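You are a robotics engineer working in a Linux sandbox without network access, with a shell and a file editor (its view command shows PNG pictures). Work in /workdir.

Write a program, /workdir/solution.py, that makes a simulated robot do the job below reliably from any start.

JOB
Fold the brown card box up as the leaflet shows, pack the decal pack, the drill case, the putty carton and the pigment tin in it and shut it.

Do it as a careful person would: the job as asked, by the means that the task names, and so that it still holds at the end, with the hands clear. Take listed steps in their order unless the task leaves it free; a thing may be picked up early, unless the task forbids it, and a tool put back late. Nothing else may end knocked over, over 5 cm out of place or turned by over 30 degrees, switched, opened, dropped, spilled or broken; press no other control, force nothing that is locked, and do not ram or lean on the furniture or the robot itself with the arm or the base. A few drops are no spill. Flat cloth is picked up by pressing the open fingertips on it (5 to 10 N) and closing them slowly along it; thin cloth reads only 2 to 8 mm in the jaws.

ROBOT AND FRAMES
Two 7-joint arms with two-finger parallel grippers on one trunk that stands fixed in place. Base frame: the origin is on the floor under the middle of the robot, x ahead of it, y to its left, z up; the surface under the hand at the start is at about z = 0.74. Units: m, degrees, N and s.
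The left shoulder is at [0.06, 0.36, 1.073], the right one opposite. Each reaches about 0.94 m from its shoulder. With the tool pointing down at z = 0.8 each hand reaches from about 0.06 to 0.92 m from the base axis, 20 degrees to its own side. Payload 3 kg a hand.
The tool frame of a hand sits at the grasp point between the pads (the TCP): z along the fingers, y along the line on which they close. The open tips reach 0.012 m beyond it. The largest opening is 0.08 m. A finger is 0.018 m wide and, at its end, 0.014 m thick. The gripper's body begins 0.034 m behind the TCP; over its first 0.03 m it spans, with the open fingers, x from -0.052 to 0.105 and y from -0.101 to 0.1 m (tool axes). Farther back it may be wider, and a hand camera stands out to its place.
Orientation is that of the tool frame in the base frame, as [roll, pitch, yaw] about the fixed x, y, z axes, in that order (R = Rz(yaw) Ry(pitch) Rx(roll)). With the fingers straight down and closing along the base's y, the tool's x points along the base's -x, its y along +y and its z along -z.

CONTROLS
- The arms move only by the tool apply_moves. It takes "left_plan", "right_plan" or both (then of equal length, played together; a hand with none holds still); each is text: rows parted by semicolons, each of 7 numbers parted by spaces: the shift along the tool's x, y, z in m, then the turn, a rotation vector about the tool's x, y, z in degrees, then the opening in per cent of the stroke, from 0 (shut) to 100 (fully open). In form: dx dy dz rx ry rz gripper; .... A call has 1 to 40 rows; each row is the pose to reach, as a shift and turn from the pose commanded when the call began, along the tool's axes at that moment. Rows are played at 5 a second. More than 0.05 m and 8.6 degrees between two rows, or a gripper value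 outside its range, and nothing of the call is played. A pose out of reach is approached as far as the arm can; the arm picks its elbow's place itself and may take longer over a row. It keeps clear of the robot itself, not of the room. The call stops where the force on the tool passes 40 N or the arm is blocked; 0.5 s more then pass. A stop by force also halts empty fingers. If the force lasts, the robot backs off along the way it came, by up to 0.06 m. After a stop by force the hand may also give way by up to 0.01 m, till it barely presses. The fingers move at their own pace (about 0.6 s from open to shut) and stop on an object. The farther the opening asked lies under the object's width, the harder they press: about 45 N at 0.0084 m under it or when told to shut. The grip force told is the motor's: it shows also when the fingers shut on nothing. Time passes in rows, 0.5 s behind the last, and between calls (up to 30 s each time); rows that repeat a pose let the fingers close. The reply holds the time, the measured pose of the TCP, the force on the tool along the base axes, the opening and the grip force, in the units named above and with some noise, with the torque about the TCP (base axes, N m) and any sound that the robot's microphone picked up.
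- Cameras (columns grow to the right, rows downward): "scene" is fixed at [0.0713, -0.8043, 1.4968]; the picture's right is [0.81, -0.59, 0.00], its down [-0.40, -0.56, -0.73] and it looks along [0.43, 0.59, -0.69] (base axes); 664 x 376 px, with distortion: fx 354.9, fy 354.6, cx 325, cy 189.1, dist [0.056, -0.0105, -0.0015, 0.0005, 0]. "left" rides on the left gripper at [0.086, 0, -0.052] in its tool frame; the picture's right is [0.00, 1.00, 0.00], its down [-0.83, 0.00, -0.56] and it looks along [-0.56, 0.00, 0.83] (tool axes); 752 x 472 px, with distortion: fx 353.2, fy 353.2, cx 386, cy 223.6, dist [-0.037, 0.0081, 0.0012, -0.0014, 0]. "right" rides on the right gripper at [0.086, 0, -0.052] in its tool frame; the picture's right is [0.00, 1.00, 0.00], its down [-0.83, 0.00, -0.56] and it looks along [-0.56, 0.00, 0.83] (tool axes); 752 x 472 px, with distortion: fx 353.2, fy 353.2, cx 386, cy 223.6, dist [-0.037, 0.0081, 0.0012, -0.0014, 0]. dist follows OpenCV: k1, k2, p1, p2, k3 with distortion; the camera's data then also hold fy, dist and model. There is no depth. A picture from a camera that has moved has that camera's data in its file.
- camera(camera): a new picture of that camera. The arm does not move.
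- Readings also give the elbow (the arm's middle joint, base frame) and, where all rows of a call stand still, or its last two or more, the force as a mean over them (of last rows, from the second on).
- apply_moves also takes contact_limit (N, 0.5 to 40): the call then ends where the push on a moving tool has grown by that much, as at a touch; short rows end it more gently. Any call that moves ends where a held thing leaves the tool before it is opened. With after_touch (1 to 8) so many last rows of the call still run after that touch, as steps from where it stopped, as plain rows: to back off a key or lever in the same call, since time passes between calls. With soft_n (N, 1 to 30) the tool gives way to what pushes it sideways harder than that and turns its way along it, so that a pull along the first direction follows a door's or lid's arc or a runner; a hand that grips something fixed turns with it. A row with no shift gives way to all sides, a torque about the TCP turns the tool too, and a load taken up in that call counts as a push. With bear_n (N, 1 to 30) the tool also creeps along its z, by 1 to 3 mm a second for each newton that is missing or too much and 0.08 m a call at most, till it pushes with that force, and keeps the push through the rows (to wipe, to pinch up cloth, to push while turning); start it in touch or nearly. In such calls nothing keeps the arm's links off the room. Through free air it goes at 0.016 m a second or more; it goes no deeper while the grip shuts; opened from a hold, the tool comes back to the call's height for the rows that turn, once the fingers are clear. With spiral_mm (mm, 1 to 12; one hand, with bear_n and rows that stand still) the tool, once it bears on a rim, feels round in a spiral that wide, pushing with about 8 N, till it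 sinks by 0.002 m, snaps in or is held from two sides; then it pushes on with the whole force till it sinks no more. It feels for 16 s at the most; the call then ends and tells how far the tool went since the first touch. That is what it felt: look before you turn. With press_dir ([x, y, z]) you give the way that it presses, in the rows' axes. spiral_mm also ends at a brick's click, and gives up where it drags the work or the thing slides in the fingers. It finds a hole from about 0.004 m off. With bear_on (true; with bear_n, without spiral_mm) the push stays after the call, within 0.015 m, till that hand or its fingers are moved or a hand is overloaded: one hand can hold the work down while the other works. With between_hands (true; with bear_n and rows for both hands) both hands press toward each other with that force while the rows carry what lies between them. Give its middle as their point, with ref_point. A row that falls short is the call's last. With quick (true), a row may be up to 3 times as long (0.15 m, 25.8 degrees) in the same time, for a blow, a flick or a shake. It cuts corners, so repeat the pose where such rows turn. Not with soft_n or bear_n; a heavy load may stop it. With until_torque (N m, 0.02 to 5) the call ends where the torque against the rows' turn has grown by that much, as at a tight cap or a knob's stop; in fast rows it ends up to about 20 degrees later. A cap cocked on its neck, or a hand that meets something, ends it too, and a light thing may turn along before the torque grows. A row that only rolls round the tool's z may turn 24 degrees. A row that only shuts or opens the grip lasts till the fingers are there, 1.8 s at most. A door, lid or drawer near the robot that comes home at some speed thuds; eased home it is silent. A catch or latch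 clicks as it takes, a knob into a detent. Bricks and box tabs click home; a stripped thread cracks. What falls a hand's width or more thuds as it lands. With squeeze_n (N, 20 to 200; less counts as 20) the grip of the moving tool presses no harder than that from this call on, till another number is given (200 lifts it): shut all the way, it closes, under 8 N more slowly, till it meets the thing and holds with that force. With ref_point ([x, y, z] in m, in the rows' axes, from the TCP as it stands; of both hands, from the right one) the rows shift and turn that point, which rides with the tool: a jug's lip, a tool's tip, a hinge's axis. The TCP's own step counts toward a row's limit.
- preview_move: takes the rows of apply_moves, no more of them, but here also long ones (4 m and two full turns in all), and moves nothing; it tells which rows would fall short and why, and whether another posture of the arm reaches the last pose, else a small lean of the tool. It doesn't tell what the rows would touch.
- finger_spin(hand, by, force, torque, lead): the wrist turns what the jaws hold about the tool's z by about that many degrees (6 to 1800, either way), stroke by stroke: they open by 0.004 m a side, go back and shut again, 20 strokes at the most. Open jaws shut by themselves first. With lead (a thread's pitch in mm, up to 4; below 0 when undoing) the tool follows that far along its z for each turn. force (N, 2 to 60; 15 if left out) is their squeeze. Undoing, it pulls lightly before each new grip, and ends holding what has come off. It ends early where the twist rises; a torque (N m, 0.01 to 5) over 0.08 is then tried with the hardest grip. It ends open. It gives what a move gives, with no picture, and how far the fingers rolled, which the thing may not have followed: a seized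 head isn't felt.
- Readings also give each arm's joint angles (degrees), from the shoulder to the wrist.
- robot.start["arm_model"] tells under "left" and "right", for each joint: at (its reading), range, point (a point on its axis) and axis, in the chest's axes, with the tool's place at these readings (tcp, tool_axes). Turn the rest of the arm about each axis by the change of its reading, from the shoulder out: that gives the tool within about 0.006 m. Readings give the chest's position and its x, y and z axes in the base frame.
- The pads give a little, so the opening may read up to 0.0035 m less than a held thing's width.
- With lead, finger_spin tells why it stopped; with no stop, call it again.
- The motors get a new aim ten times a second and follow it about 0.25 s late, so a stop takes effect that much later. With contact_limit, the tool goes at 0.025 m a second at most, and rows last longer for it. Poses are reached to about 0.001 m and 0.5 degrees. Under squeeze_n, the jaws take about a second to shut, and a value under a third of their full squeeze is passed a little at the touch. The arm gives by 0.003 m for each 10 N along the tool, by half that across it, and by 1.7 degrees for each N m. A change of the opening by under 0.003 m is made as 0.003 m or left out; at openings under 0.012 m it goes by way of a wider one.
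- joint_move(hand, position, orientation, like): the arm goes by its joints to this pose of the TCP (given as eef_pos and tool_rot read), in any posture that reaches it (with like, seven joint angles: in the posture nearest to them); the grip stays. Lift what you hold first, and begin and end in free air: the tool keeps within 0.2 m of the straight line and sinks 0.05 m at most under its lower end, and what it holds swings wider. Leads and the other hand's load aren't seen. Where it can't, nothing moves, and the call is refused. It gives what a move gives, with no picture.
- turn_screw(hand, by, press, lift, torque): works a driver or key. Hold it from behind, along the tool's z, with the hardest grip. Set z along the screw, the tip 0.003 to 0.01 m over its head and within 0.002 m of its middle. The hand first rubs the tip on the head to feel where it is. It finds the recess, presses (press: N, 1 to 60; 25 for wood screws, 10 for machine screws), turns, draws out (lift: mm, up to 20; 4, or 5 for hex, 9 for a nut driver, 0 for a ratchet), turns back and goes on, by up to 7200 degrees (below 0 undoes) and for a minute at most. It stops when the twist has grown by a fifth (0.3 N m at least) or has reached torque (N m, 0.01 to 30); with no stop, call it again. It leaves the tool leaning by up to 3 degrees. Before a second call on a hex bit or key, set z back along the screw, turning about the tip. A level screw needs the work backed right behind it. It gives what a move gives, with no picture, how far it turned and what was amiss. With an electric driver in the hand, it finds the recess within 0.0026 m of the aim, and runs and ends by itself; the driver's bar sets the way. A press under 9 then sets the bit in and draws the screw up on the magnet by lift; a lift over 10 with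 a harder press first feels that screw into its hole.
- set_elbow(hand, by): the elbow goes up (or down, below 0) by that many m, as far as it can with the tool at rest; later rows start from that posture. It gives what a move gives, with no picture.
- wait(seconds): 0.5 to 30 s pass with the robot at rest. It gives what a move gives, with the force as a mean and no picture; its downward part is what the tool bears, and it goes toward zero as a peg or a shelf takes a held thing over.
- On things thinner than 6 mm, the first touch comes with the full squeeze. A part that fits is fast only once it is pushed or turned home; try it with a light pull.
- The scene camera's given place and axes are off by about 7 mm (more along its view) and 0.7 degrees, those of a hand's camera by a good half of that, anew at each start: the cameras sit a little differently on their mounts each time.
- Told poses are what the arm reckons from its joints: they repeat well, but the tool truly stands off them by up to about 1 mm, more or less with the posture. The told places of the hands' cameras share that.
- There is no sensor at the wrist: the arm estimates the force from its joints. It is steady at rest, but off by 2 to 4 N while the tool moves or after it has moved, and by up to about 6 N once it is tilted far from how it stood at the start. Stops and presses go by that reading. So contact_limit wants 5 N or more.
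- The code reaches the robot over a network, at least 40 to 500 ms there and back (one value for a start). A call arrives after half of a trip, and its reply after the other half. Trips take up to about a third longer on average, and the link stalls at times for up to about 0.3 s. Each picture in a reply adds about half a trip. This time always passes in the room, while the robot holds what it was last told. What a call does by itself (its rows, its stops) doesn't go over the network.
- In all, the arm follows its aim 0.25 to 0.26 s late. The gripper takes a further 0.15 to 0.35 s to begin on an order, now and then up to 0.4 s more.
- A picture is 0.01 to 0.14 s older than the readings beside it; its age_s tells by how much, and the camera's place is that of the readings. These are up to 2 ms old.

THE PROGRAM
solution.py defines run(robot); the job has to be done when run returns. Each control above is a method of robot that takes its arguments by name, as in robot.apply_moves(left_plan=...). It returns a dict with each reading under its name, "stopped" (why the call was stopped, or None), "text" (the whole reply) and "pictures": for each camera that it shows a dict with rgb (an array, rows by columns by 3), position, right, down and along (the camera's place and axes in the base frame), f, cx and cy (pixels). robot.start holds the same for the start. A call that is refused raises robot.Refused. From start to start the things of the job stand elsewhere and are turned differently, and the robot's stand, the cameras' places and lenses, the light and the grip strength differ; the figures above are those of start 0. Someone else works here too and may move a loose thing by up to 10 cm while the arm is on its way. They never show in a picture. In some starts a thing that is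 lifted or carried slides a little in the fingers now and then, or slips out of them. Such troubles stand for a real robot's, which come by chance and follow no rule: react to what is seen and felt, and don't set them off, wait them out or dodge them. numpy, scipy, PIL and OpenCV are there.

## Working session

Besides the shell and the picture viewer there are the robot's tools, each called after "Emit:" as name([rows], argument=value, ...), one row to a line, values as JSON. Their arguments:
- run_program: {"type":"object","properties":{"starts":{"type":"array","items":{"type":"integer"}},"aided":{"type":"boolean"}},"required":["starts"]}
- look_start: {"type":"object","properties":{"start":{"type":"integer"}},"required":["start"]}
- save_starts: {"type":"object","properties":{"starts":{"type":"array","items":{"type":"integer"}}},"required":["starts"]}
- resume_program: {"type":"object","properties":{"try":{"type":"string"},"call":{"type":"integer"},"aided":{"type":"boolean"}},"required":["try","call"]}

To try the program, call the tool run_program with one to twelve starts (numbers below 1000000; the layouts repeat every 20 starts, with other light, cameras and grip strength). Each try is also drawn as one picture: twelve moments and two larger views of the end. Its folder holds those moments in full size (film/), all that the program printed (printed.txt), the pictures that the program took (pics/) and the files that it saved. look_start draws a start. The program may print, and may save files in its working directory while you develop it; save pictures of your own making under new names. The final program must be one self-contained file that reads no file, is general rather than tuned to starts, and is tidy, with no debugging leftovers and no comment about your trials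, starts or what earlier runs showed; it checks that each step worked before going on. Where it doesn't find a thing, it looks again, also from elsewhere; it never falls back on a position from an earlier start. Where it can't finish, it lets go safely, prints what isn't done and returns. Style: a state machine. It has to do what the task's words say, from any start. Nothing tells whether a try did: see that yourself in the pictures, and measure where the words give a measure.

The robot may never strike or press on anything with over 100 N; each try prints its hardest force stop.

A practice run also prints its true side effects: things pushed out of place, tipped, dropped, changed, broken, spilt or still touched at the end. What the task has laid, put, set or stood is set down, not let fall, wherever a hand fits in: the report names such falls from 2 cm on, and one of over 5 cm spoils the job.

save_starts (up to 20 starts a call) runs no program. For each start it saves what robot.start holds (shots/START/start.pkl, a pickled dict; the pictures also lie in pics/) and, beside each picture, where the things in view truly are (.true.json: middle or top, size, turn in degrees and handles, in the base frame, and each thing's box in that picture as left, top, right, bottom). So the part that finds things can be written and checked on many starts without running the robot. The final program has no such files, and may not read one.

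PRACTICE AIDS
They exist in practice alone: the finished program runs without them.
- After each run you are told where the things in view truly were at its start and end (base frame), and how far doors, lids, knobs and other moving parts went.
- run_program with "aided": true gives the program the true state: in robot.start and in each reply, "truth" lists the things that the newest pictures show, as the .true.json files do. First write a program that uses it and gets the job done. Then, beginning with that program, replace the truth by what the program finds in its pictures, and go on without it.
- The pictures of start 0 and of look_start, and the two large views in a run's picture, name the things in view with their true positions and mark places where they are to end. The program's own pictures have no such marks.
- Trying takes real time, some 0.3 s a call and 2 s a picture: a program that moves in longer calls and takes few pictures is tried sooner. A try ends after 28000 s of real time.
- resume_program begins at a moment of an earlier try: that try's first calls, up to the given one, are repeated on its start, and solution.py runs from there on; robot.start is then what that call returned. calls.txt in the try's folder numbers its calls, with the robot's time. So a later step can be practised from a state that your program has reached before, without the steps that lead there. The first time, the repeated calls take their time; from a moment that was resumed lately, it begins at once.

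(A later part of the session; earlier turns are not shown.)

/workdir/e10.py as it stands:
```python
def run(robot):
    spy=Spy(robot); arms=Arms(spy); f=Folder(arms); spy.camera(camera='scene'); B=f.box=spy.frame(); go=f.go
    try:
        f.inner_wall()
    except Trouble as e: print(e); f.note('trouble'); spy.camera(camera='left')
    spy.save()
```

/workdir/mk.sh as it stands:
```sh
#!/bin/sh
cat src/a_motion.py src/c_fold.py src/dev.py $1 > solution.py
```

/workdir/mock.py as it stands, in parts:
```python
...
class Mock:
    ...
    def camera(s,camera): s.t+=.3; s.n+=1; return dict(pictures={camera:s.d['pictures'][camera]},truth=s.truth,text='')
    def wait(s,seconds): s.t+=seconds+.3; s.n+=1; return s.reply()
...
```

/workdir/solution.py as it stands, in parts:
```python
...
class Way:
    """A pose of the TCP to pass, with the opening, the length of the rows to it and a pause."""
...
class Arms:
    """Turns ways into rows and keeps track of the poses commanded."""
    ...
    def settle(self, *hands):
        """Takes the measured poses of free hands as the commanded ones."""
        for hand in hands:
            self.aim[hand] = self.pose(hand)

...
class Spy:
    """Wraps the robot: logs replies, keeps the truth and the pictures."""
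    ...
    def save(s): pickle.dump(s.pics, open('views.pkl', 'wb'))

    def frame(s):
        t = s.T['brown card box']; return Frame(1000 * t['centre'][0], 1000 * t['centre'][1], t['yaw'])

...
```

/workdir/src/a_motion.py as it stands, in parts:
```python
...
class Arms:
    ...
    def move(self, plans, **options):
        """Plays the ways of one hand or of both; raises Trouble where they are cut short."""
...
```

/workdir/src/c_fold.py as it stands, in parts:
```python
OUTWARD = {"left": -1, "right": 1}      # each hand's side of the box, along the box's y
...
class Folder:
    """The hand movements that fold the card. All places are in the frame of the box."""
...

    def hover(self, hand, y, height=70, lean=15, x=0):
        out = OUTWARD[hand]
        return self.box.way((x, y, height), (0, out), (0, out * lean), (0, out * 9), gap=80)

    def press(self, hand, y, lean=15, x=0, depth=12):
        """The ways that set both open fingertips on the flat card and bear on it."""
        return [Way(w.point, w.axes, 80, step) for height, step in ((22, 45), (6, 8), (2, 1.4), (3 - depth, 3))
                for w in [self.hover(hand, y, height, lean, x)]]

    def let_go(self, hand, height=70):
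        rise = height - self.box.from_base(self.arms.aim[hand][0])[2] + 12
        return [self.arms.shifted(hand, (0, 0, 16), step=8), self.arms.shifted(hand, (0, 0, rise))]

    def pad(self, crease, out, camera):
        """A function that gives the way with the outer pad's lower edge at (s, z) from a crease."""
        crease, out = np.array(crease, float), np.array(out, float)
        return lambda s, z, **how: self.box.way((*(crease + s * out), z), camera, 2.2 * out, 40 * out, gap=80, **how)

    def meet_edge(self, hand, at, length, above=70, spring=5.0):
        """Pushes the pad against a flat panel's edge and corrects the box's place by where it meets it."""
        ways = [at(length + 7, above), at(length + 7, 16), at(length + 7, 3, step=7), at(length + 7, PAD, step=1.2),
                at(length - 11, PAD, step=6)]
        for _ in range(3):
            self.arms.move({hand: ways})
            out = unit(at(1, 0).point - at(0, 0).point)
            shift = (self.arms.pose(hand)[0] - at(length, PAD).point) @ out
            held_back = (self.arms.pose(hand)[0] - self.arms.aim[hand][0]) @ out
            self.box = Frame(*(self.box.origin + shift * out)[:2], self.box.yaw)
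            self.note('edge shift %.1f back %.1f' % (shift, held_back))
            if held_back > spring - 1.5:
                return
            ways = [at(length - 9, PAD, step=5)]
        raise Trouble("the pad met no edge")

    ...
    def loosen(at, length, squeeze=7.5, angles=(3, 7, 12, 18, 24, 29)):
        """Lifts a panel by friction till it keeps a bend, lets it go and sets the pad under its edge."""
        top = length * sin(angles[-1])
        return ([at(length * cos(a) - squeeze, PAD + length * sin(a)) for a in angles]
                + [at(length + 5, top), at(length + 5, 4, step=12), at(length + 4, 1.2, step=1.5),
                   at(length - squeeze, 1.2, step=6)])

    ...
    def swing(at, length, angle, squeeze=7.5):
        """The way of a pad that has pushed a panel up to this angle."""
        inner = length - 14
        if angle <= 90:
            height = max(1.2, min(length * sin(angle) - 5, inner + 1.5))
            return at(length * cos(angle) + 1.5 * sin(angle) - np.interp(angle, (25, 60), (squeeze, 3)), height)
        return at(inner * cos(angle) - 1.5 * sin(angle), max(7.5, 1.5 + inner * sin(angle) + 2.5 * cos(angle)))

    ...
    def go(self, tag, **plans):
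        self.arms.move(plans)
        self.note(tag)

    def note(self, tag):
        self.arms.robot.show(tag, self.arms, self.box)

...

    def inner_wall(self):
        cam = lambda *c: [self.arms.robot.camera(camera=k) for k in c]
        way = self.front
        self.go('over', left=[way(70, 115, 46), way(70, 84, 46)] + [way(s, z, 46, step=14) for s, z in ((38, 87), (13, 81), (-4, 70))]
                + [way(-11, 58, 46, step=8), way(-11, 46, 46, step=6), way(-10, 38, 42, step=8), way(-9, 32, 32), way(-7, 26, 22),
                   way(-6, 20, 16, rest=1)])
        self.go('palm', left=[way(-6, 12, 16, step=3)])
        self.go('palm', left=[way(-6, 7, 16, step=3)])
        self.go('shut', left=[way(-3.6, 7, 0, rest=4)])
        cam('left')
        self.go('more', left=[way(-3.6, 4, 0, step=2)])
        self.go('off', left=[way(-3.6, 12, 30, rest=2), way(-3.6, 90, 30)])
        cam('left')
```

Emit:
resume_program(try="runs/025_start13", call=31, aided=true)

```text
start 13: the program ran to its end; ended at 132 s after 15 calls; force stops 0; side effects: swap box lid is still touched; picture: runs/031_start13/film.png
truly, at the start (base frame, m): brown card box middle [0.528, -0.108, 0.741], turned -176.0 degrees; decal pack middle [0.511, 0.215, 0.756], turned -90.0 degrees; brown card box inside top [0.528, -0.11, 0.743], turned -176.0 degrees; drill case middle [0.451, 0.171, 0.756], turned -81.0 degrees; putty carton middle [0.58, 0.21, 0.757], turned -83.0 degrees; pigment tin middle [0.391, 0.232, 0.757], turned -86.0 degrees; supplies board middle [0.488, 0.204, 0.744], turned -86.0 degrees; brown card box left side middle [0.646, -0.099, 0.741], turned to -0.0 degrees (shut 90.0, open 0.0); box leaflet middle [0.838, -0.03, 0.873], turned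 -86.0 degrees; brown card box left back ear middle [0.653, -0.196, 0.741], turned to 0.0 degrees (shut 90.0, open 0.0); brown card box back wall middle [0.536, -0.206, 0.741], turned to -0.0 degrees (shut 90.0, open 0.0); brown card box left front ear middle [0.638, -0.001, 0.741], turned to -0.0 degrees (shut 90.0, open 0.0); brown card box left lid wing middle [0.65, -0.293, 0.741], turned to 0.0 degrees (shut 90.0, open 0.0); brown card box inner wall middle [0.516, 0.049, 0.741], turned to -0.0 degrees (shut 90.0, open 0.0); brown card box front wall middle [0.52, -0.01, 0.741], turned to -0.0 degrees (shut 90.0, open 0.0); brown card box lid middle [0.543, -0.299, 0.741], turned to 0.0 degrees (shut 90.0, open 0.0)
truly, at the end (base frame, m): brown card box middle [0.532, -0.111, 0.742], turned -176.0 degrees; brown card box inside top [0.532, -0.113, 0.743], turned -176.0 degrees; drill case middle [0.451, 0.171, 0.756], turned -81.0 degrees; brown card box lid middle [0.545, -0.302, 0.741], turned to 0.1 degrees (shut 90.0, open 0.0); brown card box inner wall middle [0.525, -0.012, 0.815], turned to 8.6 degrees (shut 90.0, open 0.0); brown card box back wall middle [0.539, -0.209, 0.741], turned to -0.1 degrees (shut 90.0, open 0.0); brown card box wall top middle [0.524, -0.006, 0.786], turned to 42.9 degrees (shut 90.0, open 0.0); brown card box front wall middle [0.526, -0.023, 0.762], turned to 50.7 degrees (shut 90.0, open 0.0); brown card box right back ear middle [0.473, -0.182, 0.77], turned to 92.7 degrees (shut 90.0, open 0.0); brown card box left back ear middle [0.601, -0.172, 0.77], turned to 94.2 degrees (shut 90.0, open 0.0); brown card box right lid wing middle [0.439, -0.313, 0.742], turned to 0.4 degrees (shut 90.0, open 0.0); brown card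 box left lid wing middle [0.652, -0.297, 0.742], turned to 0.3 degrees (shut 90.0, open 0.0); brown card box right front ear middle [0.464, -0.049, 0.77], turned to 93.7 degrees (shut 90.0, open 0.0); brown card box left front ear middle [0.591, -0.041, 0.77], turned to 94.8 degrees (shut 90.0, open 0.0); brown card box lid flap middle [0.552, -0.39, 0.742], turned to 0.3 degrees (shut 90.0, open 0.0); brown card box right side middle [0.439, -0.118, 0.768], turned to 86.9 degrees (shut 90.0, open 0.0)
truly, parts that move: brown card box left side turns from 90 (shut) to 0 (open) degrees: -0 at the start, -0 to 87.8 on the way, 87.8 at the end; brown card box left back ear turns from 90 (shut) to 0 (open) degrees: 0 at the start, 0 to 94.2 on the way, 94.2 at the end; brown card box back wall turns from 90 (shut) to 0 (open) degrees: -0 at the start, -0.2 to 1.6 on the way, -0.1 at the end; brown card box left front ear turns from 90 (shut) to 0 (open) degrees: -0 at the start, -0 to 96.7 on the way, 94.8 at the end; brown card box left lid wing turns from 90 (shut) to 0 (open) degrees: 0 at the start, 0 to 0.3 on the way, 0.3 at the end; brown card box inner wall turns from 90 (shut) to 0 (open) degrees: -0 at the start, -0 to 22.6 on the way, 8.6 at the end; brown card box front wall turns from 90 (shut) to 0 (open) degrees: -0 at the start, -0.2 to 90.7 on the way, 50.7 at the end; brown card box lid turns from 90 (shut) to 0 (open) degrees: 0 at the start, 0 to 0.3 on the way, 0.1 at the end
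#2 107s edge shift -2.7 back 8.3 l[-2 -142  2] g80 F[2 -18  8] r[-1 151  5] g80 F[2 6 29] S+=86 eb+=93 eb-=94 ef+=94 ef-=95 | box [-1  0  2] 0 
#3 109s lift l[-1 -129  38] g80 F[0 -9 4] r[-2 152  5] g80 F[1 8 28] S+=86 eb+=93 eb-=94 ef+=94 ef-=95 T=20 I=22 | box [-1  0  2] 0 
#4 111s retake l[ 0 -141  2] g80 F[-1 -13  3] r[-2 152  5] g80 F[2 8 29] S+=86 eb+=93 eb-=94 ef+=94 ef-=95 T=3 I=4 | box [-1  0  2] 0 
#5 113s rise l[0 -88 65] g80 F[-2 -3 1] r[-2 152  5] g80 F[2 8 29] S+=86 eb+=93 eb-=94 ef+=94 ef-=95 F=13 T=52 I=23 | box [-1  0  2] 0 
#6 115s down l[0 -93 23] g80 F[0 -2 3] r[-2 152  5] g80 F[2 8 30] S+=86 eb+=93 eb-=94 ef+=94 ef-=95 F=3 T=61 I=16 | box [-1  0  2] 0 
#7 117s grip l[ 1 -126  20] g3 F[1 4 1] r[-2 152  5] g80 F[2 7 29] S+=86 eb+=93 eb-=94 ef+=94 ef-=95 F=4 T=69 I=17 | box [-1  0  2] 0 
#8 119s arc l[0 -87 63] g3 F[-1 -2 2] r[-2 152  5] g80 F[1 6 29] S+=86 eb+=93 eb-=94 ef+=94 ef-=95 F=64 T=48 I=10 | box [-2  0  2] 0 
#9 122s open l[1 -56 72] g50 F[1 -1 2] r[-2 152  5] g80 F[1 7 29] S+=86 S-=85 eb+=93 eb-=94 ef+=94 ef-=95 F=68 T=45 I=10 B=2 | box [-2  0  4] 0 2
#10 123s up l[1 -27 73] g50 F[1 -1 1] r[-2 152  5] g80 F[1 6 29] S+=86 S-=85 eb+=93 eb-=94 ef+=94 ef-=95 F=89 T=45 I=10 | box [-2  0  2] 0 
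#11 124s roll l[0 -21 65] g50 F[1 -2 4] r[-2 152  5] g80 F[1 7 29] S+=86 S-=85 eb+=93 eb-=94 ef+=94 ef-=95 F=91 T=59 I=13 | box [-2  0  1] 0 
#12 126s roll l[0 -19 58] g50 F[1 -2 8] r[-2 152  5] g80 F[1 7 29] S+=87 S-=86 eb+=93 eb-=94 ef+=96 ef-=96 F=91 T=71 I=18 | box [-2  0  1] 0 
#13 127s roll l[0 -18 56] g50 F[4 -3 16] r[-2 151  5] g80 F[0 7 28] S+=87 S-=87 eb+=93 eb-=94 ef+=96 ef-=97 F=91 T=76 I=19 | box [-2  0  1] 0 
#15 132s off l[0 -86 115] g50 F[0 1 -1] r[-2 151  5] g80 F[1 7 28] S+=87 eb+=93 eb-=94 ef+=94 ef-=95 F=51 T=43 I=9 | box [-2  0  2] 0
```

```bash
cd /workdir && python - <<'E'
s=open('src/c_fold.py').read()
a=s.index('    def inner_wall(self):')
s=s[:a]+'''    def inner_wall(self):
        cam = lambda *c: [self.arms.robot.camera(camera=k) for k in c]
        way = self.front
        self.go('over', left=[way(72, 115, 46), way(72, 84, 46)] + [way(s, z, 46, step=14) for s, z in ((38, 85), (13, 79), (-4, 68))]
                + [way(-11, 56, 46, step=8)])
        self.go('down', left=[way(-11, 44, 46, step=6)])
        self.go('down', left=[way(-10, 36, 42, step=8), way(-9, 30, 32)])
        self.go('down', left=[way(-7, 26, 22), way(-6, 20, 16, rest=1)])
        self.go('palm', left=[way(-6, 10, 16, step=3)])
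        self.go('shut', left=[way(-3.6, 7, 0, rest=4)])
        self.go('more', left=[way(-3.6, 4, 0, step=2)])
        self.go('off', left=[way(-3.6, 12, 30, rest=2), way(-3.6, 90, 30)])
        cam('left')
'''
open('src/c_fold.py','w').write(s)
E
./mk.sh e10.py; tail -1 runs/031_start13/calls.txt
```

```text
46 131.7 s apply_moves
```

Emit:
resume_program(try="runs/031_start13", call=46, aided=true)

```text
start 13: the program ran to its end; ended at 144 s after 9 calls; force stops 1, the hardest at 43 N; side effects: swap box front is still touched; swap box inner is still touched; swap box lid is still touched; picture: runs/032_start13/film.png
truly, at the start (base frame, m): brown card box middle [0.528, -0.108, 0.741], turned -176.0 degrees; decal pack middle [0.511, 0.215, 0.756], turned -90.0 degrees; brown card box inside top [0.528, -0.11, 0.743], turned -176.0 degrees; drill case middle [0.451, 0.171, 0.756], turned -81.0 degrees; putty carton middle [0.58, 0.21, 0.757], turned -83.0 degrees; pigment tin middle [0.391, 0.232, 0.757], turned -86.0 degrees; supplies board middle [0.488, 0.204, 0.744], turned -86.0 degrees; brown card box left side middle [0.646, -0.099, 0.741], turned to -0.0 degrees (shut 90.0, open 0.0); box leaflet middle [0.838, -0.03, 0.873], turned -86.0 degrees; brown card box left back ear middle [0.653, -0.196, 0.741], turned to 0.0 degrees (shut 90.0, open 0.0); brown card box back wall middle [0.536, -0.206, 0.741], turned to -0.0 degrees (shut 90.0, open 0.0); brown card box left front ear middle [0.638, -0.001, 0.741], turned to -0.0 degrees (shut 90.0, open 0.0); brown card box left lid wing middle [0.65, -0.293, 0.741], turned to 0.0 degrees (shut 90.0, open 0.0); brown card box inner wall middle [0.516, 0.049, 0.741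], turned to -0.0 degrees (shut 90.0, open 0.0); brown card box front wall middle [0.52, -0.01, 0.741], turned to -0.0 degrees (shut 90.0, open 0.0); brown card box lid middle [0.543, -0.299, 0.741], turned to 0.0 degrees (shut 90.0, open 0.0)
truly, at the end (base frame, m): brown card box middle [0.533, -0.113, 0.742], turned -176.0 degrees; brown card box inside top [0.533, -0.115, 0.743], turned -176.0 degrees; brown card box inner wall middle [0.529, -0.057, 0.77], turned to 67.1 degrees (shut 90.0, open 0.0); brown card box front wall middle [0.528, -0.041, 0.768], turned to 88.9 degrees (shut 90.0, open 0.0); brown card box wall top middle [0.528, -0.044, 0.794], turned to 93.9 degrees (shut 90.0, open 0.0); brown card box lid middle [0.546, -0.304, 0.741], turned to 0.0 degrees (shut 90.0, open 0.0); brown card box back wall middle [0.54, -0.211, 0.741], turned to 0.0 degrees (shut 90.0, open 0.0); brown card box right back ear middle [0.475, -0.184, 0.768], turned to 92.6 degrees (shut 90.0, open 0.0); brown card box left back ear middle [0.6, -0.175, 0.768], turned to 94.1 degrees (shut 90.0, open 0.0); brown card box left side middle [0.625, -0.107, 0.768], turned to 89.6 degrees (shut 90.0, open 0.0); brown card box right side middle [0.442, -0.119, 0.768], turned to 89.7 degrees (shut 90.0, open 0.0); brown card box right lid wing middle [0.44, -0.314, 0.742], turned to 0.4 degrees (shut 90.0, open 0.0); brown card box left lid wing middle [0.653, -0.3, 0.742], turned to 0.4 degrees (shut 90.0, open 0.0); brown card box lid flap middle [0.552, -0.392, 0.742], turned to 0.3 degrees (shut 90.0, open 0.0); supplies board middle [0.488, 0.204, 0.744], turned -86.0 degrees; box leaflet middle [0.841, -0.028, 0.873], turned -86.0 degrees
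truly, parts that move: brown card box left side turns from 90 (shut) to 0 (open) degrees: -0 at the start, -0 to 90.2 on the way, 89.6 at the end; brown card box left back ear turns from 90 (shut) to 0 (open) degrees: 0 at the start, 0 to 94.2 on the way, 94.1 at the end; brown card box back wall turns from 90 (shut) to 0 (open) degrees: -0 at the start, -0.2 to 1.6 on the way, 0 at the end; brown card box left front ear turns from 90 (shut) to 0 (open) degrees: -0 at the start, -0 to 96.7 on the way, 89.6 at the end; brown card box left lid wing turns from 90 (shut) to 0 (open) degrees: 0 at the start, 0 to 0.4 on the way, 0.4 at the end; brown card box inner wall turns from 90 (shut) to 0 (open) degrees: -0 at the start, -0 to 67.1 on the way, 67.1 at the end; brown card box front wall turns from 90 (shut) to 0 (open) degrees: -0 at the start, -0.2 to 90.7 on the way, 88.9 at the end; brown card box lid turns from 90 (shut) to 0 (open) degrees: 0 at the start, 0 to 0.3 on the way, 0 at the end
#2 135s over l[0 -60 57] g46 F[-1 -1 5] r[0 151  5] g80 F[1 7 30] S+=88 S-=87 eb+=93 eb-=94 ef+=94 ef-=97 F=91 T=74 I=16 | box [0 0 1] 0 
#3 136s down l[0 -59 46] g46 F[-1 0 6] r[0 151  5] g80 F[1 7 30] S+=89 S-=89 eb+=93 eb-=94 ef+=94 ef-=94 F=91 T=89 I=21 | box [0 0 1] 0 
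#4 137s down l[1 -60 33] g32 F[-2 5 7] r[0 151  5] g80 F[1 6 29] S+=90 S-=90 eb+=93 eb-=94 ef+=91 ef-=91 F=89 T=98 I=40 | box [0 0 1] 0 
#5 139s down l[0 -63 29] g19 F[3 0 19] r[0 151  5] g80 F[0 6 28] S+=90 S-=90 eb+=93 eb-=94 ef+=91 ef-=91 F=90 T=98 I=60 | box [0 0 1] 0 
#6 141s palm l[-1 -63 25] g20 F[4 -2 31] r[0 151  5] g80 F[-1 6 28] S+=90 S-=90 eb+=93 eb-=94 ef+=90 ef-=91 F=90 T=98 I=60 | box [0 0 1] 0 
#7 142s shut l[-1 -63 25] g20 F[5 -1 35] r[0 151  5] g80 F[-1 6 28] S+=90 S-=90 eb+=93 eb-=94 ef+=90 ef-=90 F=90 T=97 I=61 | box [0 0 1] 0 
   >> 8 ['stopped in row 2 (left hand): the force on the tool passed its limit at 43 N (the readings are from after the stop); the commanded pose is now the measured one']
a move ended early: stopped in row 2 (left hand): the force on the tool passed its limit at 43 N (the readings are from after the stop); the commanded pose is now the measured one
#8 144s trouble l[-2 -62 26] g19 F[-3 2 3] r[-1 152  6] g80 F[0 1 5] S+=90 S-=90 eb+=93 eb-=94 ef+=90 ef-=90 F=89 T=94 I=67 | box [-1  2  2] 0
```

```bash
cd /workdir && python - <<'E'
s=open('src/c_fold.py').read()
a=s.index("        self.go('down', left=[way(-11, 44")
s=s[:a]+'''        self.go('down', left=[way(-15, 44, 46, step=7), way(-17, 33, 42, step=7), way(-14, 24, 34, step=5, rest=2)])
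        self.go('shut', left=[way(-10, 23, 26), way(-6, 23, 0), way(-3.6, 23, 0, rest=4)])
        self.go('more', left=[way(-3.6, 17, 0, step=2)])
        self.go('off', left=[way(-3.6, 20, 30, rest=2), way(-3.6, 90, 30)])
        cam('left')
'''
open('src/c_fold.py','w').write(s)
E
./mk.sh e10.py
```

```text
(no output)
```

Emit:
resume_program(try="runs/031_start13", call=46, aided=true)

```text
start 13: the program ran to its end; ended at 143 s after 7 calls; force stops 0; side effects: swap box lid is still touched; picture: runs/033_start13/film.png
truly, at the start (base frame, m): brown card box middle [0.528, -0.108, 0.741], turned -176.0 degrees; decal pack middle [0.511, 0.215, 0.756], turned -90.0 degrees; brown card box inside top [0.528, -0.11, 0.743], turned -176.0 degrees; drill case middle [0.451, 0.171, 0.756], turned -81.0 degrees; putty carton middle [0.58, 0.21, 0.757], turned -83.0 degrees; pigment tin middle [0.391, 0.232, 0.757], turned -86.0 degrees; supplies board middle [0.488, 0.204, 0.744], turned -86.0 degrees; brown card box left side middle [0.646, -0.099, 0.741], turned to -0.0 degrees (shut 90.0, open 0.0); box leaflet middle [0.838, -0.03, 0.873], turned -86.0 degrees; brown card box left back ear middle [0.653, -0.196, 0.741], turned to 0.0 degrees (shut 90.0, open 0.0); brown card box back wall middle [0.536, -0.206, 0.741], turned to -0.0 degrees (shut 90.0, open 0.0); brown card box left front ear middle [0.638, -0.001, 0.741], turned to -0.0 degrees (shut 90.0, open 0.0); brown card box left lid wing middle [0.65, -0.293, 0.741], turned to 0.0 degrees (shut 90.0, open 0.0); brown card box inner wall middle [0.516, 0.049, 0.741], turned to -0.0 degrees (shut 90.0, open 0.0); brown card box front wall middle [0.52, -0.01, 0.741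], turned to -0.0 degrees (shut 90.0, open 0.0); brown card box lid middle [0.543, -0.299, 0.741], turned to 0.0 degrees (shut 90.0, open 0.0)
truly, at the end (base frame, m): brown card box middle [0.532, -0.111, 0.742], turned -176.0 degrees; brown card box inside top [0.532, -0.112, 0.743], turned -176.0 degrees; putty carton middle [0.58, 0.21, 0.757], turned -83.0 degrees; brown card box inner wall middle [0.526, -0.029, 0.806], turned to 37.6 degrees (shut 90.0, open 0.0); brown card box lid middle [0.545, -0.302, 0.741], turned to 0.1 degrees (shut 90.0, open 0.0); brown card box back wall middle [0.539, -0.209, 0.741], turned to -0.1 degrees (shut 90.0, open 0.0); brown card box wall top middle [0.524, -0.007, 0.787], turned to 52.2 degrees (shut 90.0, open 0.0); brown card box front wall middle [0.526, -0.023, 0.762], turned to 51.8 degrees (shut 90.0, open 0.0); brown card box right front ear middle [0.463, -0.047, 0.77], turned to 89.2 degrees (shut 90.0, open 0.0); brown card box left front ear middle [0.591, -0.038, 0.77], turned to 89.0 degrees (shut 90.0, open 0.0); brown card box right back ear middle [0.473, -0.182, 0.77], turned to 92.6 degrees (shut 90.0, open 0.0); brown card box left back ear middle [0.601, -0.172, 0.77], turned to 94.2 degrees (shut 90.0, open 0.0); brown card box right lid wing middle [0.439, -0.312, 0.742], turned to 0.4 degrees (shut 90.0, open 0.0); brown card box left lid wing middle [0.652, -0.297, 0.742], turned to 0.3 degrees (shut 90.0, open 0.0); brown card box lid flap middle [0.552, -0.39, 0.742], turned to 0.3 degrees (shut 90.0, open 0.0); brown card box right side middle [0.439, -0.117, 0.768], turned to 86.9 degrees (shut 90.0, open 0.0)
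truly, parts that move: brown card box left side turns from 90 (shut) to 0 (open) degrees: -0 at the start, -0 to 90.4 on the way, 85.7 at the end; brown card box left back ear turns from 90 (shut) to 0 (open) degrees: 0 at the start, 0 to 94.2 on the way, 94.2 at the end; brown card box back wall turns from 90 (shut) to 0 (open) degrees: -0 at the start, -0.1 to -0 on the way, -0.1 at the end; brown card box left front ear turns from 90 (shut) to 0 (open) degrees: -0 at the start, -0 to 96.6 on the way, 89 at the end; brown card box left lid wing turns from 90 (shut) to 0 (open) degrees: 0 at the start, 0 to 0.3 on the way, 0.3 at the end; brown card box inner wall turns from 90 (shut) to 0 (open) degrees: -0 at the start, -0 to 72.1 on the way, 37.6 at the end; brown card box front wall turns from 90 (shut) to 0 (open) degrees: -0 at the start, -0 to 90.6 on the way, 51.8 at the end; brown card box lid turns from 90 (shut) to 0 (open) degrees: 0 at the start, 0 to 0.1 on the way, 0.1 at the end
#2 135s over l[0 -60 57] g46 F[-1 -1 5] r[0 151  5] g80 F[1 7 30] S+=88 S-=87 eb+=93 eb-=94 ef+=94 ef-=97 F=91 T=74 I=16 | box [0 0 1] 0 
#3 137s down l[0 -56 28] g33 F[-1 -2 9] r[0 151  5] g80 F[1 6 29] S+=90 S-=90 eb+=93 eb-=94 ef+=92 ef-=92 F=90 T=98 I=40 | box [0 0 1] 0 
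#4 139s shut l[0 -65 26] g18 F[-2 3 6] r[0 151  5] g80 F[0 6 29] S+=89 S-=89 eb+=93 eb-=94 ef+=90 ef-=90 F=89 T=91 I=71 | box [0 0 1] 0 
#5 141s more l[0 -65 26] g18 F[2 -1 18] r[0 151  5] g80 F[0 6 28] S+=89 S-=89 eb+=93 eb-=94 ef+=90 ef-=90 F=89 T=90 I=72 | box [0 0 1] 0 
#6 142s off l[1 -69 90] g30 F[0 1 0] r[0 151  5] g80 F[0 6 28] S+=87 S-=86 eb+=93 eb-=94 ef+=89 ef-=89 F=52 T=52 I=38 | box [0 0 2] 0
```

```bash
cd /workdir && python - <<'E'
s=open('src/c_fold.py').read()
a=s.index("        self.go('down', left=[way(-15, 44")
s=s[:a]+'''        self.go('down', left=[way(-17, 44, 50, step=7), way(-19, 32, 48, step=7), way(-17, 22, 42, step=5), way(-13, 14, 34, step=5, rest=2)])
        self.go('shut', left=[way(-10, 14, 26), way(-6, 14, 0), way(-3.6, 14, 0, rest=4)])
        self.go('more', left=[way(-3.6, 7, 0, step=2)])
        self.go('loose', left=[way(-3.6, 6, 16, rest=4)])
        self.go('off', left=[way(-3.6, 6, 30, rest=2), way(-3.6, 90, 30)])
        cam('left')
'''
open('src/c_fold.py','w').write(s)
E
./mk.sh e10.py
```

```text
(no output)
```

Emit:
resume_program(try="runs/031_start13", call=46, aided=true)

```text
start 13: the program ran to its end; ended at 138 s after 4 calls; force stops 0; side effects: swap box front is still touched; swap box inner is still touched; swap box lid is still touched; picture: runs/034_start13/film.png
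truly, at the start (base frame, m): brown card box middle [0.528, -0.108, 0.741], turned -176.0 degrees; decal pack middle [0.511, 0.215, 0.756], turned -90.0 degrees; brown card box inside top [0.528, -0.11, 0.743], turned -176.0 degrees; drill case middle [0.451, 0.171, 0.756], turned -81.0 degrees; putty carton middle [0.58, 0.21, 0.757], turned -83.0 degrees; pigment tin middle [0.391, 0.232, 0.757], turned -86.0 degrees; supplies board middle [0.488, 0.204, 0.744], turned -86.0 degrees; brown card box left side middle [0.646, -0.099, 0.741], turned to -0.0 degrees (shut 90.0, open 0.0); box leaflet middle [0.838, -0.03, 0.873], turned -86.0 degrees; brown card box left back ear middle [0.653, -0.196, 0.741], turned to 0.0 degrees (shut 90.0, open 0.0); brown card box back wall middle [0.536, -0.206, 0.741], turned to -0.0 degrees (shut 90.0, open 0.0); brown card box left front ear middle [0.638, -0.001, 0.741], turned to -0.0 degrees (shut 90.0, open 0.0); brown card box left lid wing middle [0.65, -0.293, 0.741], turned to 0.0 degrees (shut 90.0, open 0.0); brown card box inner wall middle [0.516, 0.049, 0.741], turned to -0.0 degrees (shut 90.0, open 0.0); brown card box front wall middle [0.52, -0.01, 0.741], turned to -0.0 degrees (shut 90.0, open 0.0); brown card box lid middle [0.543, -0.299, 0.741], turned to 0.0 degrees (shut 90.0, open 0.0)
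truly, at the end (base frame, m): brown card box middle [0.532, -0.111, 0.741], turned -176.0 degrees; brown card box inside top [0.532, -0.112, 0.743], turned -176.0 degrees; brown card box inner wall middle [0.528, -0.06, 0.771], turned to 50.5 degrees (shut 90.0, open 0.0); brown card box front wall middle [0.527, -0.039, 0.768], turned to 90.5 degrees (shut 90.0, open 0.0); brown card box wall top middle [0.527, -0.043, 0.794], turned to 97.5 degrees (shut 90.0, open 0.0); brown card box lid middle [0.545, -0.301, 0.741], turned to 0.0 degrees (shut 90.0, open 0.0); brown card box back wall middle [0.538, -0.209, 0.741], turned to -0.0 degrees (shut 90.0, open 0.0); brown card box right side middle [0.441, -0.117, 0.768], turned to 90.5 degrees (shut 90.0, open 0.0); brown card box right back ear middle [0.474, -0.182, 0.768], turned to 92.7 degrees (shut 90.0, open 0.0); brown card box left side middle [0.623, -0.104, 0.768], turned to 90.5 degrees (shut 90.0, open 0.0); brown card box left back ear middle [0.598, -0.172, 0.768], turned to 94.2 degrees (shut 90.0, open 0.0); brown card box left lid wing middle [0.652, -0.297, 0.742], turned to 0.3 degrees (shut 90.0, open 0.0); brown card box right lid wing middle [0.439, -0.312, 0.742], turned to 0.4 degrees (shut 90.0, open 0.0); brown card box lid flap middle [0.551, -0.39, 0.742], turned to 0.3 degrees (shut 90.0, open 0.0); supplies board middle [0.488, 0.204, 0.744], turned -86.0 degrees; box leaflet middle [0.841, -0.028, 0.873], turned -86.0 degrees
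truly, parts that move: brown card box left side turns from 90 (shut) to 0 (open) degrees: -0 at the start, -0 to 90.5 on the way, 90.5 at the end; brown card box left back ear turns from 90 (shut) to 0 (open) degrees: 0 at the start, 0 to 94.2 on the way, 94.2 at the end; brown card box back wall turns from 90 (shut) to 0 (open) degrees: -0 at the start, -0.1 to -0 on the way, -0 at the end; brown card box left front ear turns from 90 (shut) to 0 (open) degrees: -0 at the start, -0 to 96.6 on the way, 92.2 at the end; brown card box left lid wing turns from 90 (shut) to 0 (open) degrees: 0 at the start, 0 to 0.3 on the way, 0.3 at the end; brown card box inner wall turns from 90 (shut) to 0 (open) degrees: -0 at the start, -0 to 50.5 on the way, 50.5 at the end; brown card box front wall turns from 90 (shut) to 0 (open) degrees: -0 at the start, -0 to 90.6 on the way, 90.5 at the end; brown card box lid turns from 90 (shut) to 0 (open) degrees: 0 at the start, 0 to 0.1 on the way, 0 at the end
#2 135s over l[0 -60 57] g46 F[-1 -1 5] r[0 151  5] g80 F[1 7 30] S+=88 S-=87 eb+=93 eb-=94 ef+=94 ef-=97 F=91 T=74 I=16 | box [0 0 1] 0 
   >> 3 ['stopped in row 11 (left hand): the held thing left the tool; the commanded pose is now the measured one']
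a move ended early: stopped in row 11 (left hand): the held thing left the tool; the commanded pose is now the measured one
#3 138s trouble l[1 -57 16] g33 F[-1 1 2] r[0 151  5] g80 F[-3 1 2] S+=90 S-=90 eb+=93 eb-=94 ef+=92 ef-=92 F=90 T=98 I=50 | box [0 0 2] 0
```

```bash
cd /workdir && python - <<'E'
s=open('src/c_fold.py').read()
a=s.index("        self.go('down', left=[way(-17, 44")
s=s[:a]+'''        self.go('down', left=[way(-16, 44, 52, step=7), way(-16, 32, 54, step=7), way(-14, 22, 50, step=5), way(-10, 14, 42, step=5, rest=2)])
        self.go('shut', left=[way(-10, 14, 0), way(-6, 14, 0, step=2), way(-3.6, 14, 0, rest=3)])
        self.go('more', left=[way(-3.6, 7, 0, step=2)])
        self.go('loose', left=[way(-3.6, 6, 16, rest=4)])
        self.go('off', left=[way(-3.6, 6, 30, rest=2), way(-3.6, 90, 30)])
        cam('left')
'''
open('src/c_fold.py','w').write(s)
E
./mk.sh e10.py
```

```text
(no output)
```

Emit:
resume_program(try="runs/031_start13", call=46, aided=true)

```text
start 13: the program ran to its end; ended at 143 s after 7 calls; force stops 1, the hardest at 40 N; side effects: swap box inner is still touched; swap box lid is still touched; swap box roll is still touched; picture: runs/035_start13/film.png
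truly, at the start (base frame, m): brown card box middle [0.528, -0.108, 0.741], turned -176.0 degrees; decal pack middle [0.511, 0.215, 0.756], turned -90.0 degrees; brown card box inside top [0.528, -0.11, 0.743], turned -176.0 degrees; drill case middle [0.451, 0.171, 0.756], turned -81.0 degrees; putty carton middle [0.58, 0.21, 0.757], turned -83.0 degrees; pigment tin middle [0.391, 0.232, 0.757], turned -86.0 degrees; supplies board middle [0.488, 0.204, 0.744], turned -86.0 degrees; brown card box left side middle [0.646, -0.099, 0.741], turned to -0.0 degrees (shut 90.0, open 0.0); box leaflet middle [0.838, -0.03, 0.873], turned -86.0 degrees; brown card box left back ear middle [0.653, -0.196, 0.741], turned to 0.0 degrees (shut 90.0, open 0.0); brown card box back wall middle [0.536, -0.206, 0.741], turned to -0.0 degrees (shut 90.0, open 0.0); brown card box left front ear middle [0.638, -0.001, 0.741], turned to -0.0 degrees (shut 90.0, open 0.0); brown card box left lid wing middle [0.65, -0.293, 0.741], turned to 0.0 degrees (shut 90.0, open 0.0); brown card box inner wall middle [0.516, 0.049, 0.741], turned to -0.0 degrees (shut 90.0, open 0.0); brown card box front wall middle [0.52, -0.01, 0.741], turned to -0.0 degrees (shut 90.0, open 0.0); brown card box lid middle [0.543, -0.299, 0.741], turned to 0.0 degrees (shut 90.0, open 0.0)
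truly, at the end (base frame, m): brown card box middle [0.532, -0.109, 0.741], turned -176.0 degrees; brown card box inside top [0.532, -0.111, 0.743], turned -176.0 degrees; brown card box front wall middle [0.527, -0.037, 0.768], turned to 89.0 degrees (shut 90.0, open 0.0); brown card box inner wall middle [0.528, -0.049, 0.771], turned to 95.4 degrees (shut 90.0, open 0.0); brown card box wall top middle [0.527, -0.04, 0.796], turned to 74.1 degrees (shut 90.0, open 0.0); brown card box lid middle [0.545, -0.3, 0.741], turned to 0.0 degrees (shut 90.0, open 0.0); brown card box back wall middle [0.539, -0.207, 0.741], turned to -0.0 degrees (shut 90.0, open 0.0); brown card box right back ear middle [0.474, -0.18, 0.769], turned to 92.6 degrees (shut 90.0, open 0.0); brown card box left back ear middle [0.6, -0.171, 0.769], turned to 94.2 degrees (shut 90.0, open 0.0); brown card box right side middle [0.44, -0.116, 0.768], turned to 88.2 degrees (shut 90.0, open 0.0); brown card box left side middle [0.624, -0.103, 0.768], turned to 88.2 degrees (shut 90.0, open 0.0); brown card box right lid wing middle [0.439, -0.311, 0.742], turned to 0.4 degrees (shut 90.0, open 0.0); brown card box left lid wing middle [0.652, -0.296, 0.742], turned to 0.4 degrees (shut 90.0, open 0.0); brown card box lid flap middle [0.551, -0.388, 0.742], turned to 0.3 degrees (shut 90.0, open 0.0); supplies board middle [0.488, 0.204, 0.744], turned -86.0 degrees; box leaflet middle [0.841, -0.028, 0.873], turned -86.0 degrees
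truly, parts that move: brown card box left side turns from 90 (shut) to 0 (open) degrees: -0 at the start, -0 to 90.5 on the way, 88.2 at the end; brown card box left back ear turns from 90 (shut) to 0 (open) degrees: 0 at the start, 0 to 94.2 on the way, 94.2 at the end; brown card box back wall turns from 90 (shut) to 0 (open) degrees: -0 at the start, -0.1 to -0 on the way, -0 at the end; brown card box left front ear turns from 90 (shut) to 0 (open) degrees: -0 at the start, -0 to 96.6 on the way, 89.5 at the end; brown card box left lid wing turns from 90 (shut) to 0 (open) degrees: 0 at the start, 0 to 0.4 on the way, 0.4 at the end; brown card box inner wall turns from 90 (shut) to 0 (open) degrees: -0 at the start, -0 to 109.7 on the way, 95.4 at the end; brown card box front wall turns from 90 (shut) to 0 (open) degrees: -0 at the start, -0 to 90.6 on the way, 89 at the end; brown card box lid turns from 90 (shut) to 0 (open) degrees: 0 at the start, 0 to 0.1 on the way, 0 at the end
#2 135s over l[0 -60 57] g46 F[-1 -1 5] r[0 151  5] g80 F[1 7 30] S+=88 S-=87 eb+=93 eb-=94 ef+=94 ef-=97 F=91 T=74 I=16 | box [0 0 1] 0 
#3 138s down l[1 -60 16] g43 F[-1 4 4] r[0 151  5] g80 F[1 6 29] S+=90 S-=90 eb+=93 eb-=94 ef+=92 ef-=92 F=90 T=98 I=49 | box [0 0 1] 0 
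#4 140s shut l[1 -68 17] g9 F[2 -2 9] r[0 151  5] g80 F[0 6 29] S+=88 S-=88 eb+=93 eb-=94 ef+=90 ef-=90 F=90 T=70 I=110 | box [0 0 1] 0 
#5 142s more l[1 -68 17] g9 F[7 -7 24] r[0 151  5] g80 F[-1 6 28] S+=88 S-=88 eb+=93 eb-=94 ef+=90 ef-=90 F=90 T=70 I=110 | box [0 0 1] 0 
   >> 6 ['stopped in row 3 (left hand): the force on the tool passed its limit at 40 N (the readings are from after the stop); the commanded pose is now the measured one']
a move ended early: stopped in row 3 (left hand): the force on the tool passed its limit at 40 N (the readings are from after the stop); the commanded pose is now the measured one
#6 143s trouble l[0 -67 12] g19 F[-1 3 3] r[0 151  5] g80 F[-1 1 2] S+=88 S-=88 eb+=93 eb-=94 ef+=90 ef-=90 F=89 T=73 I=99 | box [ 0 -2  1] 0
```

```bash
cd /workdir && python - <<'E'
s=open('src/c_fold.py').read()
a=s.index("        self.go('more', left=[way(-3.6, 7, 0")
s=s[:a]+'''        self.arms.move({"left": [way(-3.6, 14, 0, rest=4)]}, squeeze_n=20); self.note('soft')
        self.go('more', left=[way(-3.6, 10, 0, step=1)])
        self.go('more', left=[way(-3.6, 6, 0, step=1)])
        self.go('off', left=[way(-3.6, 10, 0), way(-3.6, 10, 30, rest=3), way(-3.6, 90, 30)])
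        cam('left')
'''
open('src/c_fold.py','w').write(s)
E
./mk.sh e10.py; sed -n '/def inner_wall/,$p' src/c_fold.py
```

```text
    def inner_wall(self):
        cam = lambda *c: [self.arms.robot.camera(camera=k) for k in c]
        way = self.front
        self.go('over', left=[way(72, 115, 46), way(72, 84, 46)] + [way(s, z, 46, step=14) for s, z in ((38, 85), (13, 79), (-4, 68))]
                + [way(-11, 56, 46, step=8)])
        self.go('down', left=[way(-16, 44, 52, step=7), way(-16, 32, 54, step=7), way(-14, 22, 50, step=5), way(-10, 14, 42, step=5, rest=2)])
        self.go('shut', left=[way(-10, 14, 0), way(-6, 14, 0, step=2), way(-3.6, 14, 0, rest=3)])
        self.arms.move({"left": [way(-3.6, 14, 0, rest=4)]}, squeeze_n=20); self.note('soft')
        self.go('more', left=[way(-3.6, 10, 0, step=1)])
        self.go('more', left=[way(-3.6, 6, 0, step=1)])
        self.go('off', left=[way(-3.6, 10, 0), way(-3.6, 10, 30, rest=3), way(-3.6, 90, 30)])
        cam('left')
```

Emit:
resume_program(try="runs/031_start13", call=46, aided=true)

```text
start 13: the program ran to its end; ended at 148 s after 9 calls; force stops 0; side effects: swap box lid is still touched; picture: runs/036_start13/film.png
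truly, at the start (base frame, m): brown card box middle [0.528, -0.108, 0.741], turned -176.0 degrees; decal pack middle [0.511, 0.215, 0.756], turned -90.0 degrees; brown card box inside top [0.528, -0.11, 0.743], turned -176.0 degrees; drill case middle [0.451, 0.171, 0.756], turned -81.0 degrees; putty carton middle [0.58, 0.21, 0.757], turned -83.0 degrees; pigment tin middle [0.391, 0.232, 0.757], turned -86.0 degrees; supplies board middle [0.488, 0.204, 0.744], turned -86.0 degrees; brown card box left side middle [0.646, -0.099, 0.741], turned to -0.0 degrees (shut 90.0, open 0.0); box leaflet middle [0.838, -0.03, 0.873], turned -86.0 degrees; brown card box left back ear middle [0.653, -0.196, 0.741], turned to 0.0 degrees (shut 90.0, open 0.0); brown card box back wall middle [0.536, -0.206, 0.741], turned to -0.0 degrees (shut 90.0, open 0.0); brown card box left front ear middle [0.638, -0.001, 0.741], turned to -0.0 degrees (shut 90.0, open 0.0); brown card box left lid wing middle [0.65, -0.293, 0.741], turned to 0.0 degrees (shut 90.0, open 0.0); brown card box inner wall middle [0.516, 0.049, 0.741], turned to -0.0 degrees (shut 90.0, open 0.0); brown card box front wall middle [0.52, -0.01, 0.741], turned to -0.0 degrees (shut 90.0, open 0.0); brown card box lid middle [0.543, -0.299, 0.741], turned to 0.0 degrees (shut 90.0, open 0.0)
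truly, at the end (base frame, m): brown card box middle [0.532, -0.111, 0.742], turned -176.0 degrees; brown card box inside top [0.532, -0.113, 0.743], turned -176.0 degrees; putty carton middle [0.58, 0.21, 0.757], turned -83.0 degrees; brown card box lid middle [0.545, -0.302, 0.741], turned to 0.1 degrees (shut 90.0, open 0.0); brown card box wall top middle [0.527, -0.043, 0.795], turned to 81.4 degrees (shut 90.0, open 0.0); brown card box back wall middle [0.539, -0.209, 0.741], turned to -0.1 degrees (shut 90.0, open 0.0); brown card box inner wall middle [0.528, -0.046, 0.769], turned to 97.8 degrees (shut 90.0, open 0.0); brown card box front wall middle [0.527, -0.039, 0.768], turned to 89.5 degrees (shut 90.0, open 0.0); brown card box right front ear middle [0.465, -0.047, 0.769], turned to 89.6 degrees (shut 90.0, open 0.0); brown card box right back ear middle [0.474, -0.182, 0.769], turned to 92.6 degrees (shut 90.0, open 0.0); brown card box left back ear middle [0.599, -0.173, 0.769], turned to 94.2 degrees (shut 90.0, open 0.0); brown card box right lid wing middle [0.439, -0.312, 0.742], turned to 0.4 degrees (shut 90.0, open 0.0); brown card box left lid wing middle [0.652, -0.297, 0.742], turned to 0.3 degrees (shut 90.0, open 0.0); brown card box lid flap middle [0.552, -0.39, 0.742], turned to 0.3 degrees (shut 90.0, open 0.0); brown card box right side middle [0.44, -0.117, 0.768], turned to 88.8 degrees (shut 90.0, open 0.0); brown card box left side middle [0.624, -0.105, 0.768], turned to 88.8 degrees (shut 90.0, open 0.0)
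truly, parts that move: brown card box left side turns from 90 (shut) to 0 (open) degrees: -0 at the start, -0 to 90.5 on the way, 88.8 at the end; brown card box left back ear turns from 90 (shut) to 0 (open) degrees: 0 at the start, 0 to 94.2 on the way, 94.2 at the end; brown card box back wall turns from 90 (shut) to 0 (open) degrees: -0 at the start, -0.1 to -0 on the way, -0.1 at the end; brown card box left front ear turns from 90 (shut) to 0 (open) degrees: -0 at the start, -0 to 96.4 on the way, 89.6 at the end; brown card box left lid wing turns from 90 (shut) to 0 (open) degrees: 0 at the start, 0 to 0.3 on the way, 0.3 at the end; brown card box inner wall turns from 90 (shut) to 0 (open) degrees: -0 at the start, -0 to 108.7 on the way, 97.8 at the end; brown card box front wall turns from 90 (shut) to 0 (open) degrees: -0 at the start, -0 to 90.6 on the way, 89.5 at the end; brown card box lid turns from 90 (shut) to 0 (open) degrees: 0 at the start, 0 to 0.1 on the way, 0.1 at the end
#2 135s over l[1 -60 57] g46 F[-2 -1 5] r[0 151  5] g80 F[1 6 30] S+=88 S-=87 eb+=93 eb-=94 ef+=94 ef-=96 F=91 T=75 I=16 | box [0 0 1] 0 
#3 138s down l[1 -60 16] g43 F[-1 4 4] r[0 151  5] g80 F[1 6 29] S+=90 S-=90 eb+=93 eb-=94 ef+=92 ef-=92 F=90 T=98 I=49 | box [0 0 1] 0 
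#4 140s shut l[1 -68 17] g9 F[1 -2 8] r[0 151  5] g80 F[0 6 28] S+=88 S-=88 eb+=93 eb-=94 ef+=90 ef-=90 F=90 T=71 I=109 | box [0 0 1] 0 
#5 142s soft l[1 -68 17] g9 F[0 -1 7] r[0 151  5] g80 F[0 7 29] S+=88 S-=88 eb+=93 eb-=94 ef+=90 ef-=90 F=90 T=72 I=108 | box [0 0 1] 0 
#6 144s more l[1 -68 17] g9 F[4 -4 17] r[0 151  5] g80 F[-1 7 28] S+=88 S-=88 eb+=93 eb-=94 ef+=90 ef-=90 F=90 T=72 I=108 | box [0 0 1] 0 
   >> 7 ['heard: click, click']
#7 145s more l[1 -68 15] g9 F[6 -7 24] r[0 151  5] g80 F[-1 7 28] S+=89 S-=89 eb+=93 eb-=94 ef+=90 ef-=90 F=90 T=80 I=101 | box [0 0 1] 0 
#8 148s off l[1 -68 89] g30 F[0 2 0] r[0 151  5] g80 F[0 7 27] S+=89 S-=89 eb+=93 eb-=94 ef+=90 ef-=90 F=90 T=81 I=98 | box [0 0 2] 0
```

```bash
cd /workdir && python - <<'E'
s=open('src/c_fold.py').read()
s=s.replace('''    def hover(self, hand, y, height=70, lean=15, x=0):
        out = OUTWARD[hand]
        return self.box.way((x, y, height), (0, out), (0, out * lean), (0, out * 9), gap=80)

    def press(self, hand, y, lean=15, x=0, depth=12):
        """The ways that set both open fingertips on the flat card and bear on it."""
        return [Way(w.point, w.axes, 80, step) for height, step in ((22, 45), (6, 8), (2, 1.4), (3 - depth, 3))
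                for w in [self.hover(hand, y, height, lean, x)]]
''','''    def hover(self, hand, y, height=70, lean=15, gap=80, **how):
        out = OUTWARD[hand]
        return self.box.way((0, y, height), (0, out), (0, out * lean), (0, out * 9), gap=gap, **how)

    def press(self, hand, y, lean=15, gap=80, depth=12):
        """The ways that set both open fingertips on the flat card and bear on it."""
        return [self.hover(hand, y, height, lean, gap, step=step)
                for height, step in ((22, 45), (6, 8), (2, 1.4), (3 - depth, 3))]
''')
s+='''
    def flap(self):
        def at(s, z, lean=0, **how):
            return self.box.way((30, 257 + s, z), (0, 1), (0, lean), (0, -9), gap=30, **how)
        self.meet_edge("right", at, 45)
        ways = self.loosen(at, 45)
        self.go('loosen', right=ways[:3]); self.go('loosen', right=ways[3:6]); self.go('retake', right=ways[6:])
        self.go('50', right=[self.swing(at, 45, a) for a in self.RISE[:6]])
        self.go('over', right=[self.swing(at, 45, a) for a in self.RISE[6:] + (102, 114)]
                + [at(-21, 28, 6), at(-28, 21, 12), at(-32, 13, 12), at(-34, 6, 12, step=4)])
        self.arms.wait(4)
        self.go('back', right=[at(-28, 22, 12), at(-12, 36, 6), at(10, 38), at(10, 70)])

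    def wing(self, side):
        at = self.pad((side * 87, 224), (side, 0), (0, 1))
        self.meet_edge("right", at, 45)

        def over(s, z, lean, **how):
            return self.box.way((side * (87 + s), 224, z), (0, 1), (0, lean), (side * 10, 0), gap=20, **how)
        self.go('50', right=self.loosen(at, 45) + [self.swing(at, 45, a) for a in self.RISE[:6]])
        self.go('over', right=[self.swing(at, 45, a) for a in self.RISE[6:]]
                + [over(-6, 33, 4), over(-14, 31, 8), over(-21, 28, 8), over(-28, 21, 8), over(-32, 13, 8), over(-34, 6, 8, step=4)])
        self.arms.wait(4)
        self.go('back', right=[over(-28, 22, 8), over(-12, 36, 8), over(6, 38, 4), over(6, 70, 0)])
'''
open('src/c_fold.py','w').write(s)
E
cat > e11.py <<'E'
def run(robot):
    spy=Spy(robot); arms=Arms(spy); f=Folder(arms); spy.camera(camera='scene'); B=f.box=spy.frame(); go=f.go
    try:
        go('up',right=f.let_go('right',80)); arms.settle('right')
        go('swap',right=[B.way((30,320,80),(0,1),gap=30)],left=[f.hover('left',-30,110,5,44),f.hover('left',150,110,20,44)])
        spy.camera(camera='right'); f.box=spy.frame()
        go('hold',left=f.press('left',150,20,44))
        f.flap(); spy.camera(camera='right')
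        for side in (1,-1): f.wing(side)
        spy.camera(camera='right'); spy.camera(camera='left'); f.note('end')
    except Trouble as e: print(e); f.note('trouble'); spy.camera(camera='right')
    spy.save()
E
./mk.sh e11.py; sed 's/held_back > spring - 1.5/True/' solution.py > /tmp/s.py; cp solution.py /tmp/keep.py; cp /tmp/s.py solution.py; python mock.py 13; cp /tmp/keep.py solution.py; tail -1 runs/036_start13/calls.txt
```

```text
#2 3s up; #3 6s swap; #5 10s hold; #6 13s edge shift -11.0 back -0.0; #7 14s loosen; #8 16s loosen; #9 18s retake; #10 20s 50;   MOCK call 11 rows 11 ik 0 hand 7 link 35 limit 32 
#11 23s over;   MOCK call 13 rows 4 ik 0 hand 15 link 42 limit 29 
#13 29s back;   MOCK call 15 rows 12 ik 0 hand 3 link 60 limit 21 
#15 32s edge shift -11.0 back -0.0;   MOCK call 16 rows 19 ik 0 hand 4 link 52 limit 22 
#16 37s 50;   MOCK call 17 rows 11 ik 0 hand 2 link 38 limit 30 
#17 40s over;   MOCK call 19 rows 4 ik 0 hand 10 link 46 limit 20 
#19 46s back;   MOCK call 20 rows 15 ik 0 hand 5 link -33 limit 57 
#20 50s edge shift -11.0 back 0.0;   MOCK call 21 rows 19 ik 0 hand 4 link -34 limit 51 
#21 54s 50;   MOCK call 22 rows 11 ik 0 hand 12 link -23 limit 45 
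#22 57s over;   MOCK call 24 rows 4 ik 0 hand 16 link -16 limit 51 
#24 63s back; #26 64s end; time 63.599999999999994
55 147.7 s camera
```

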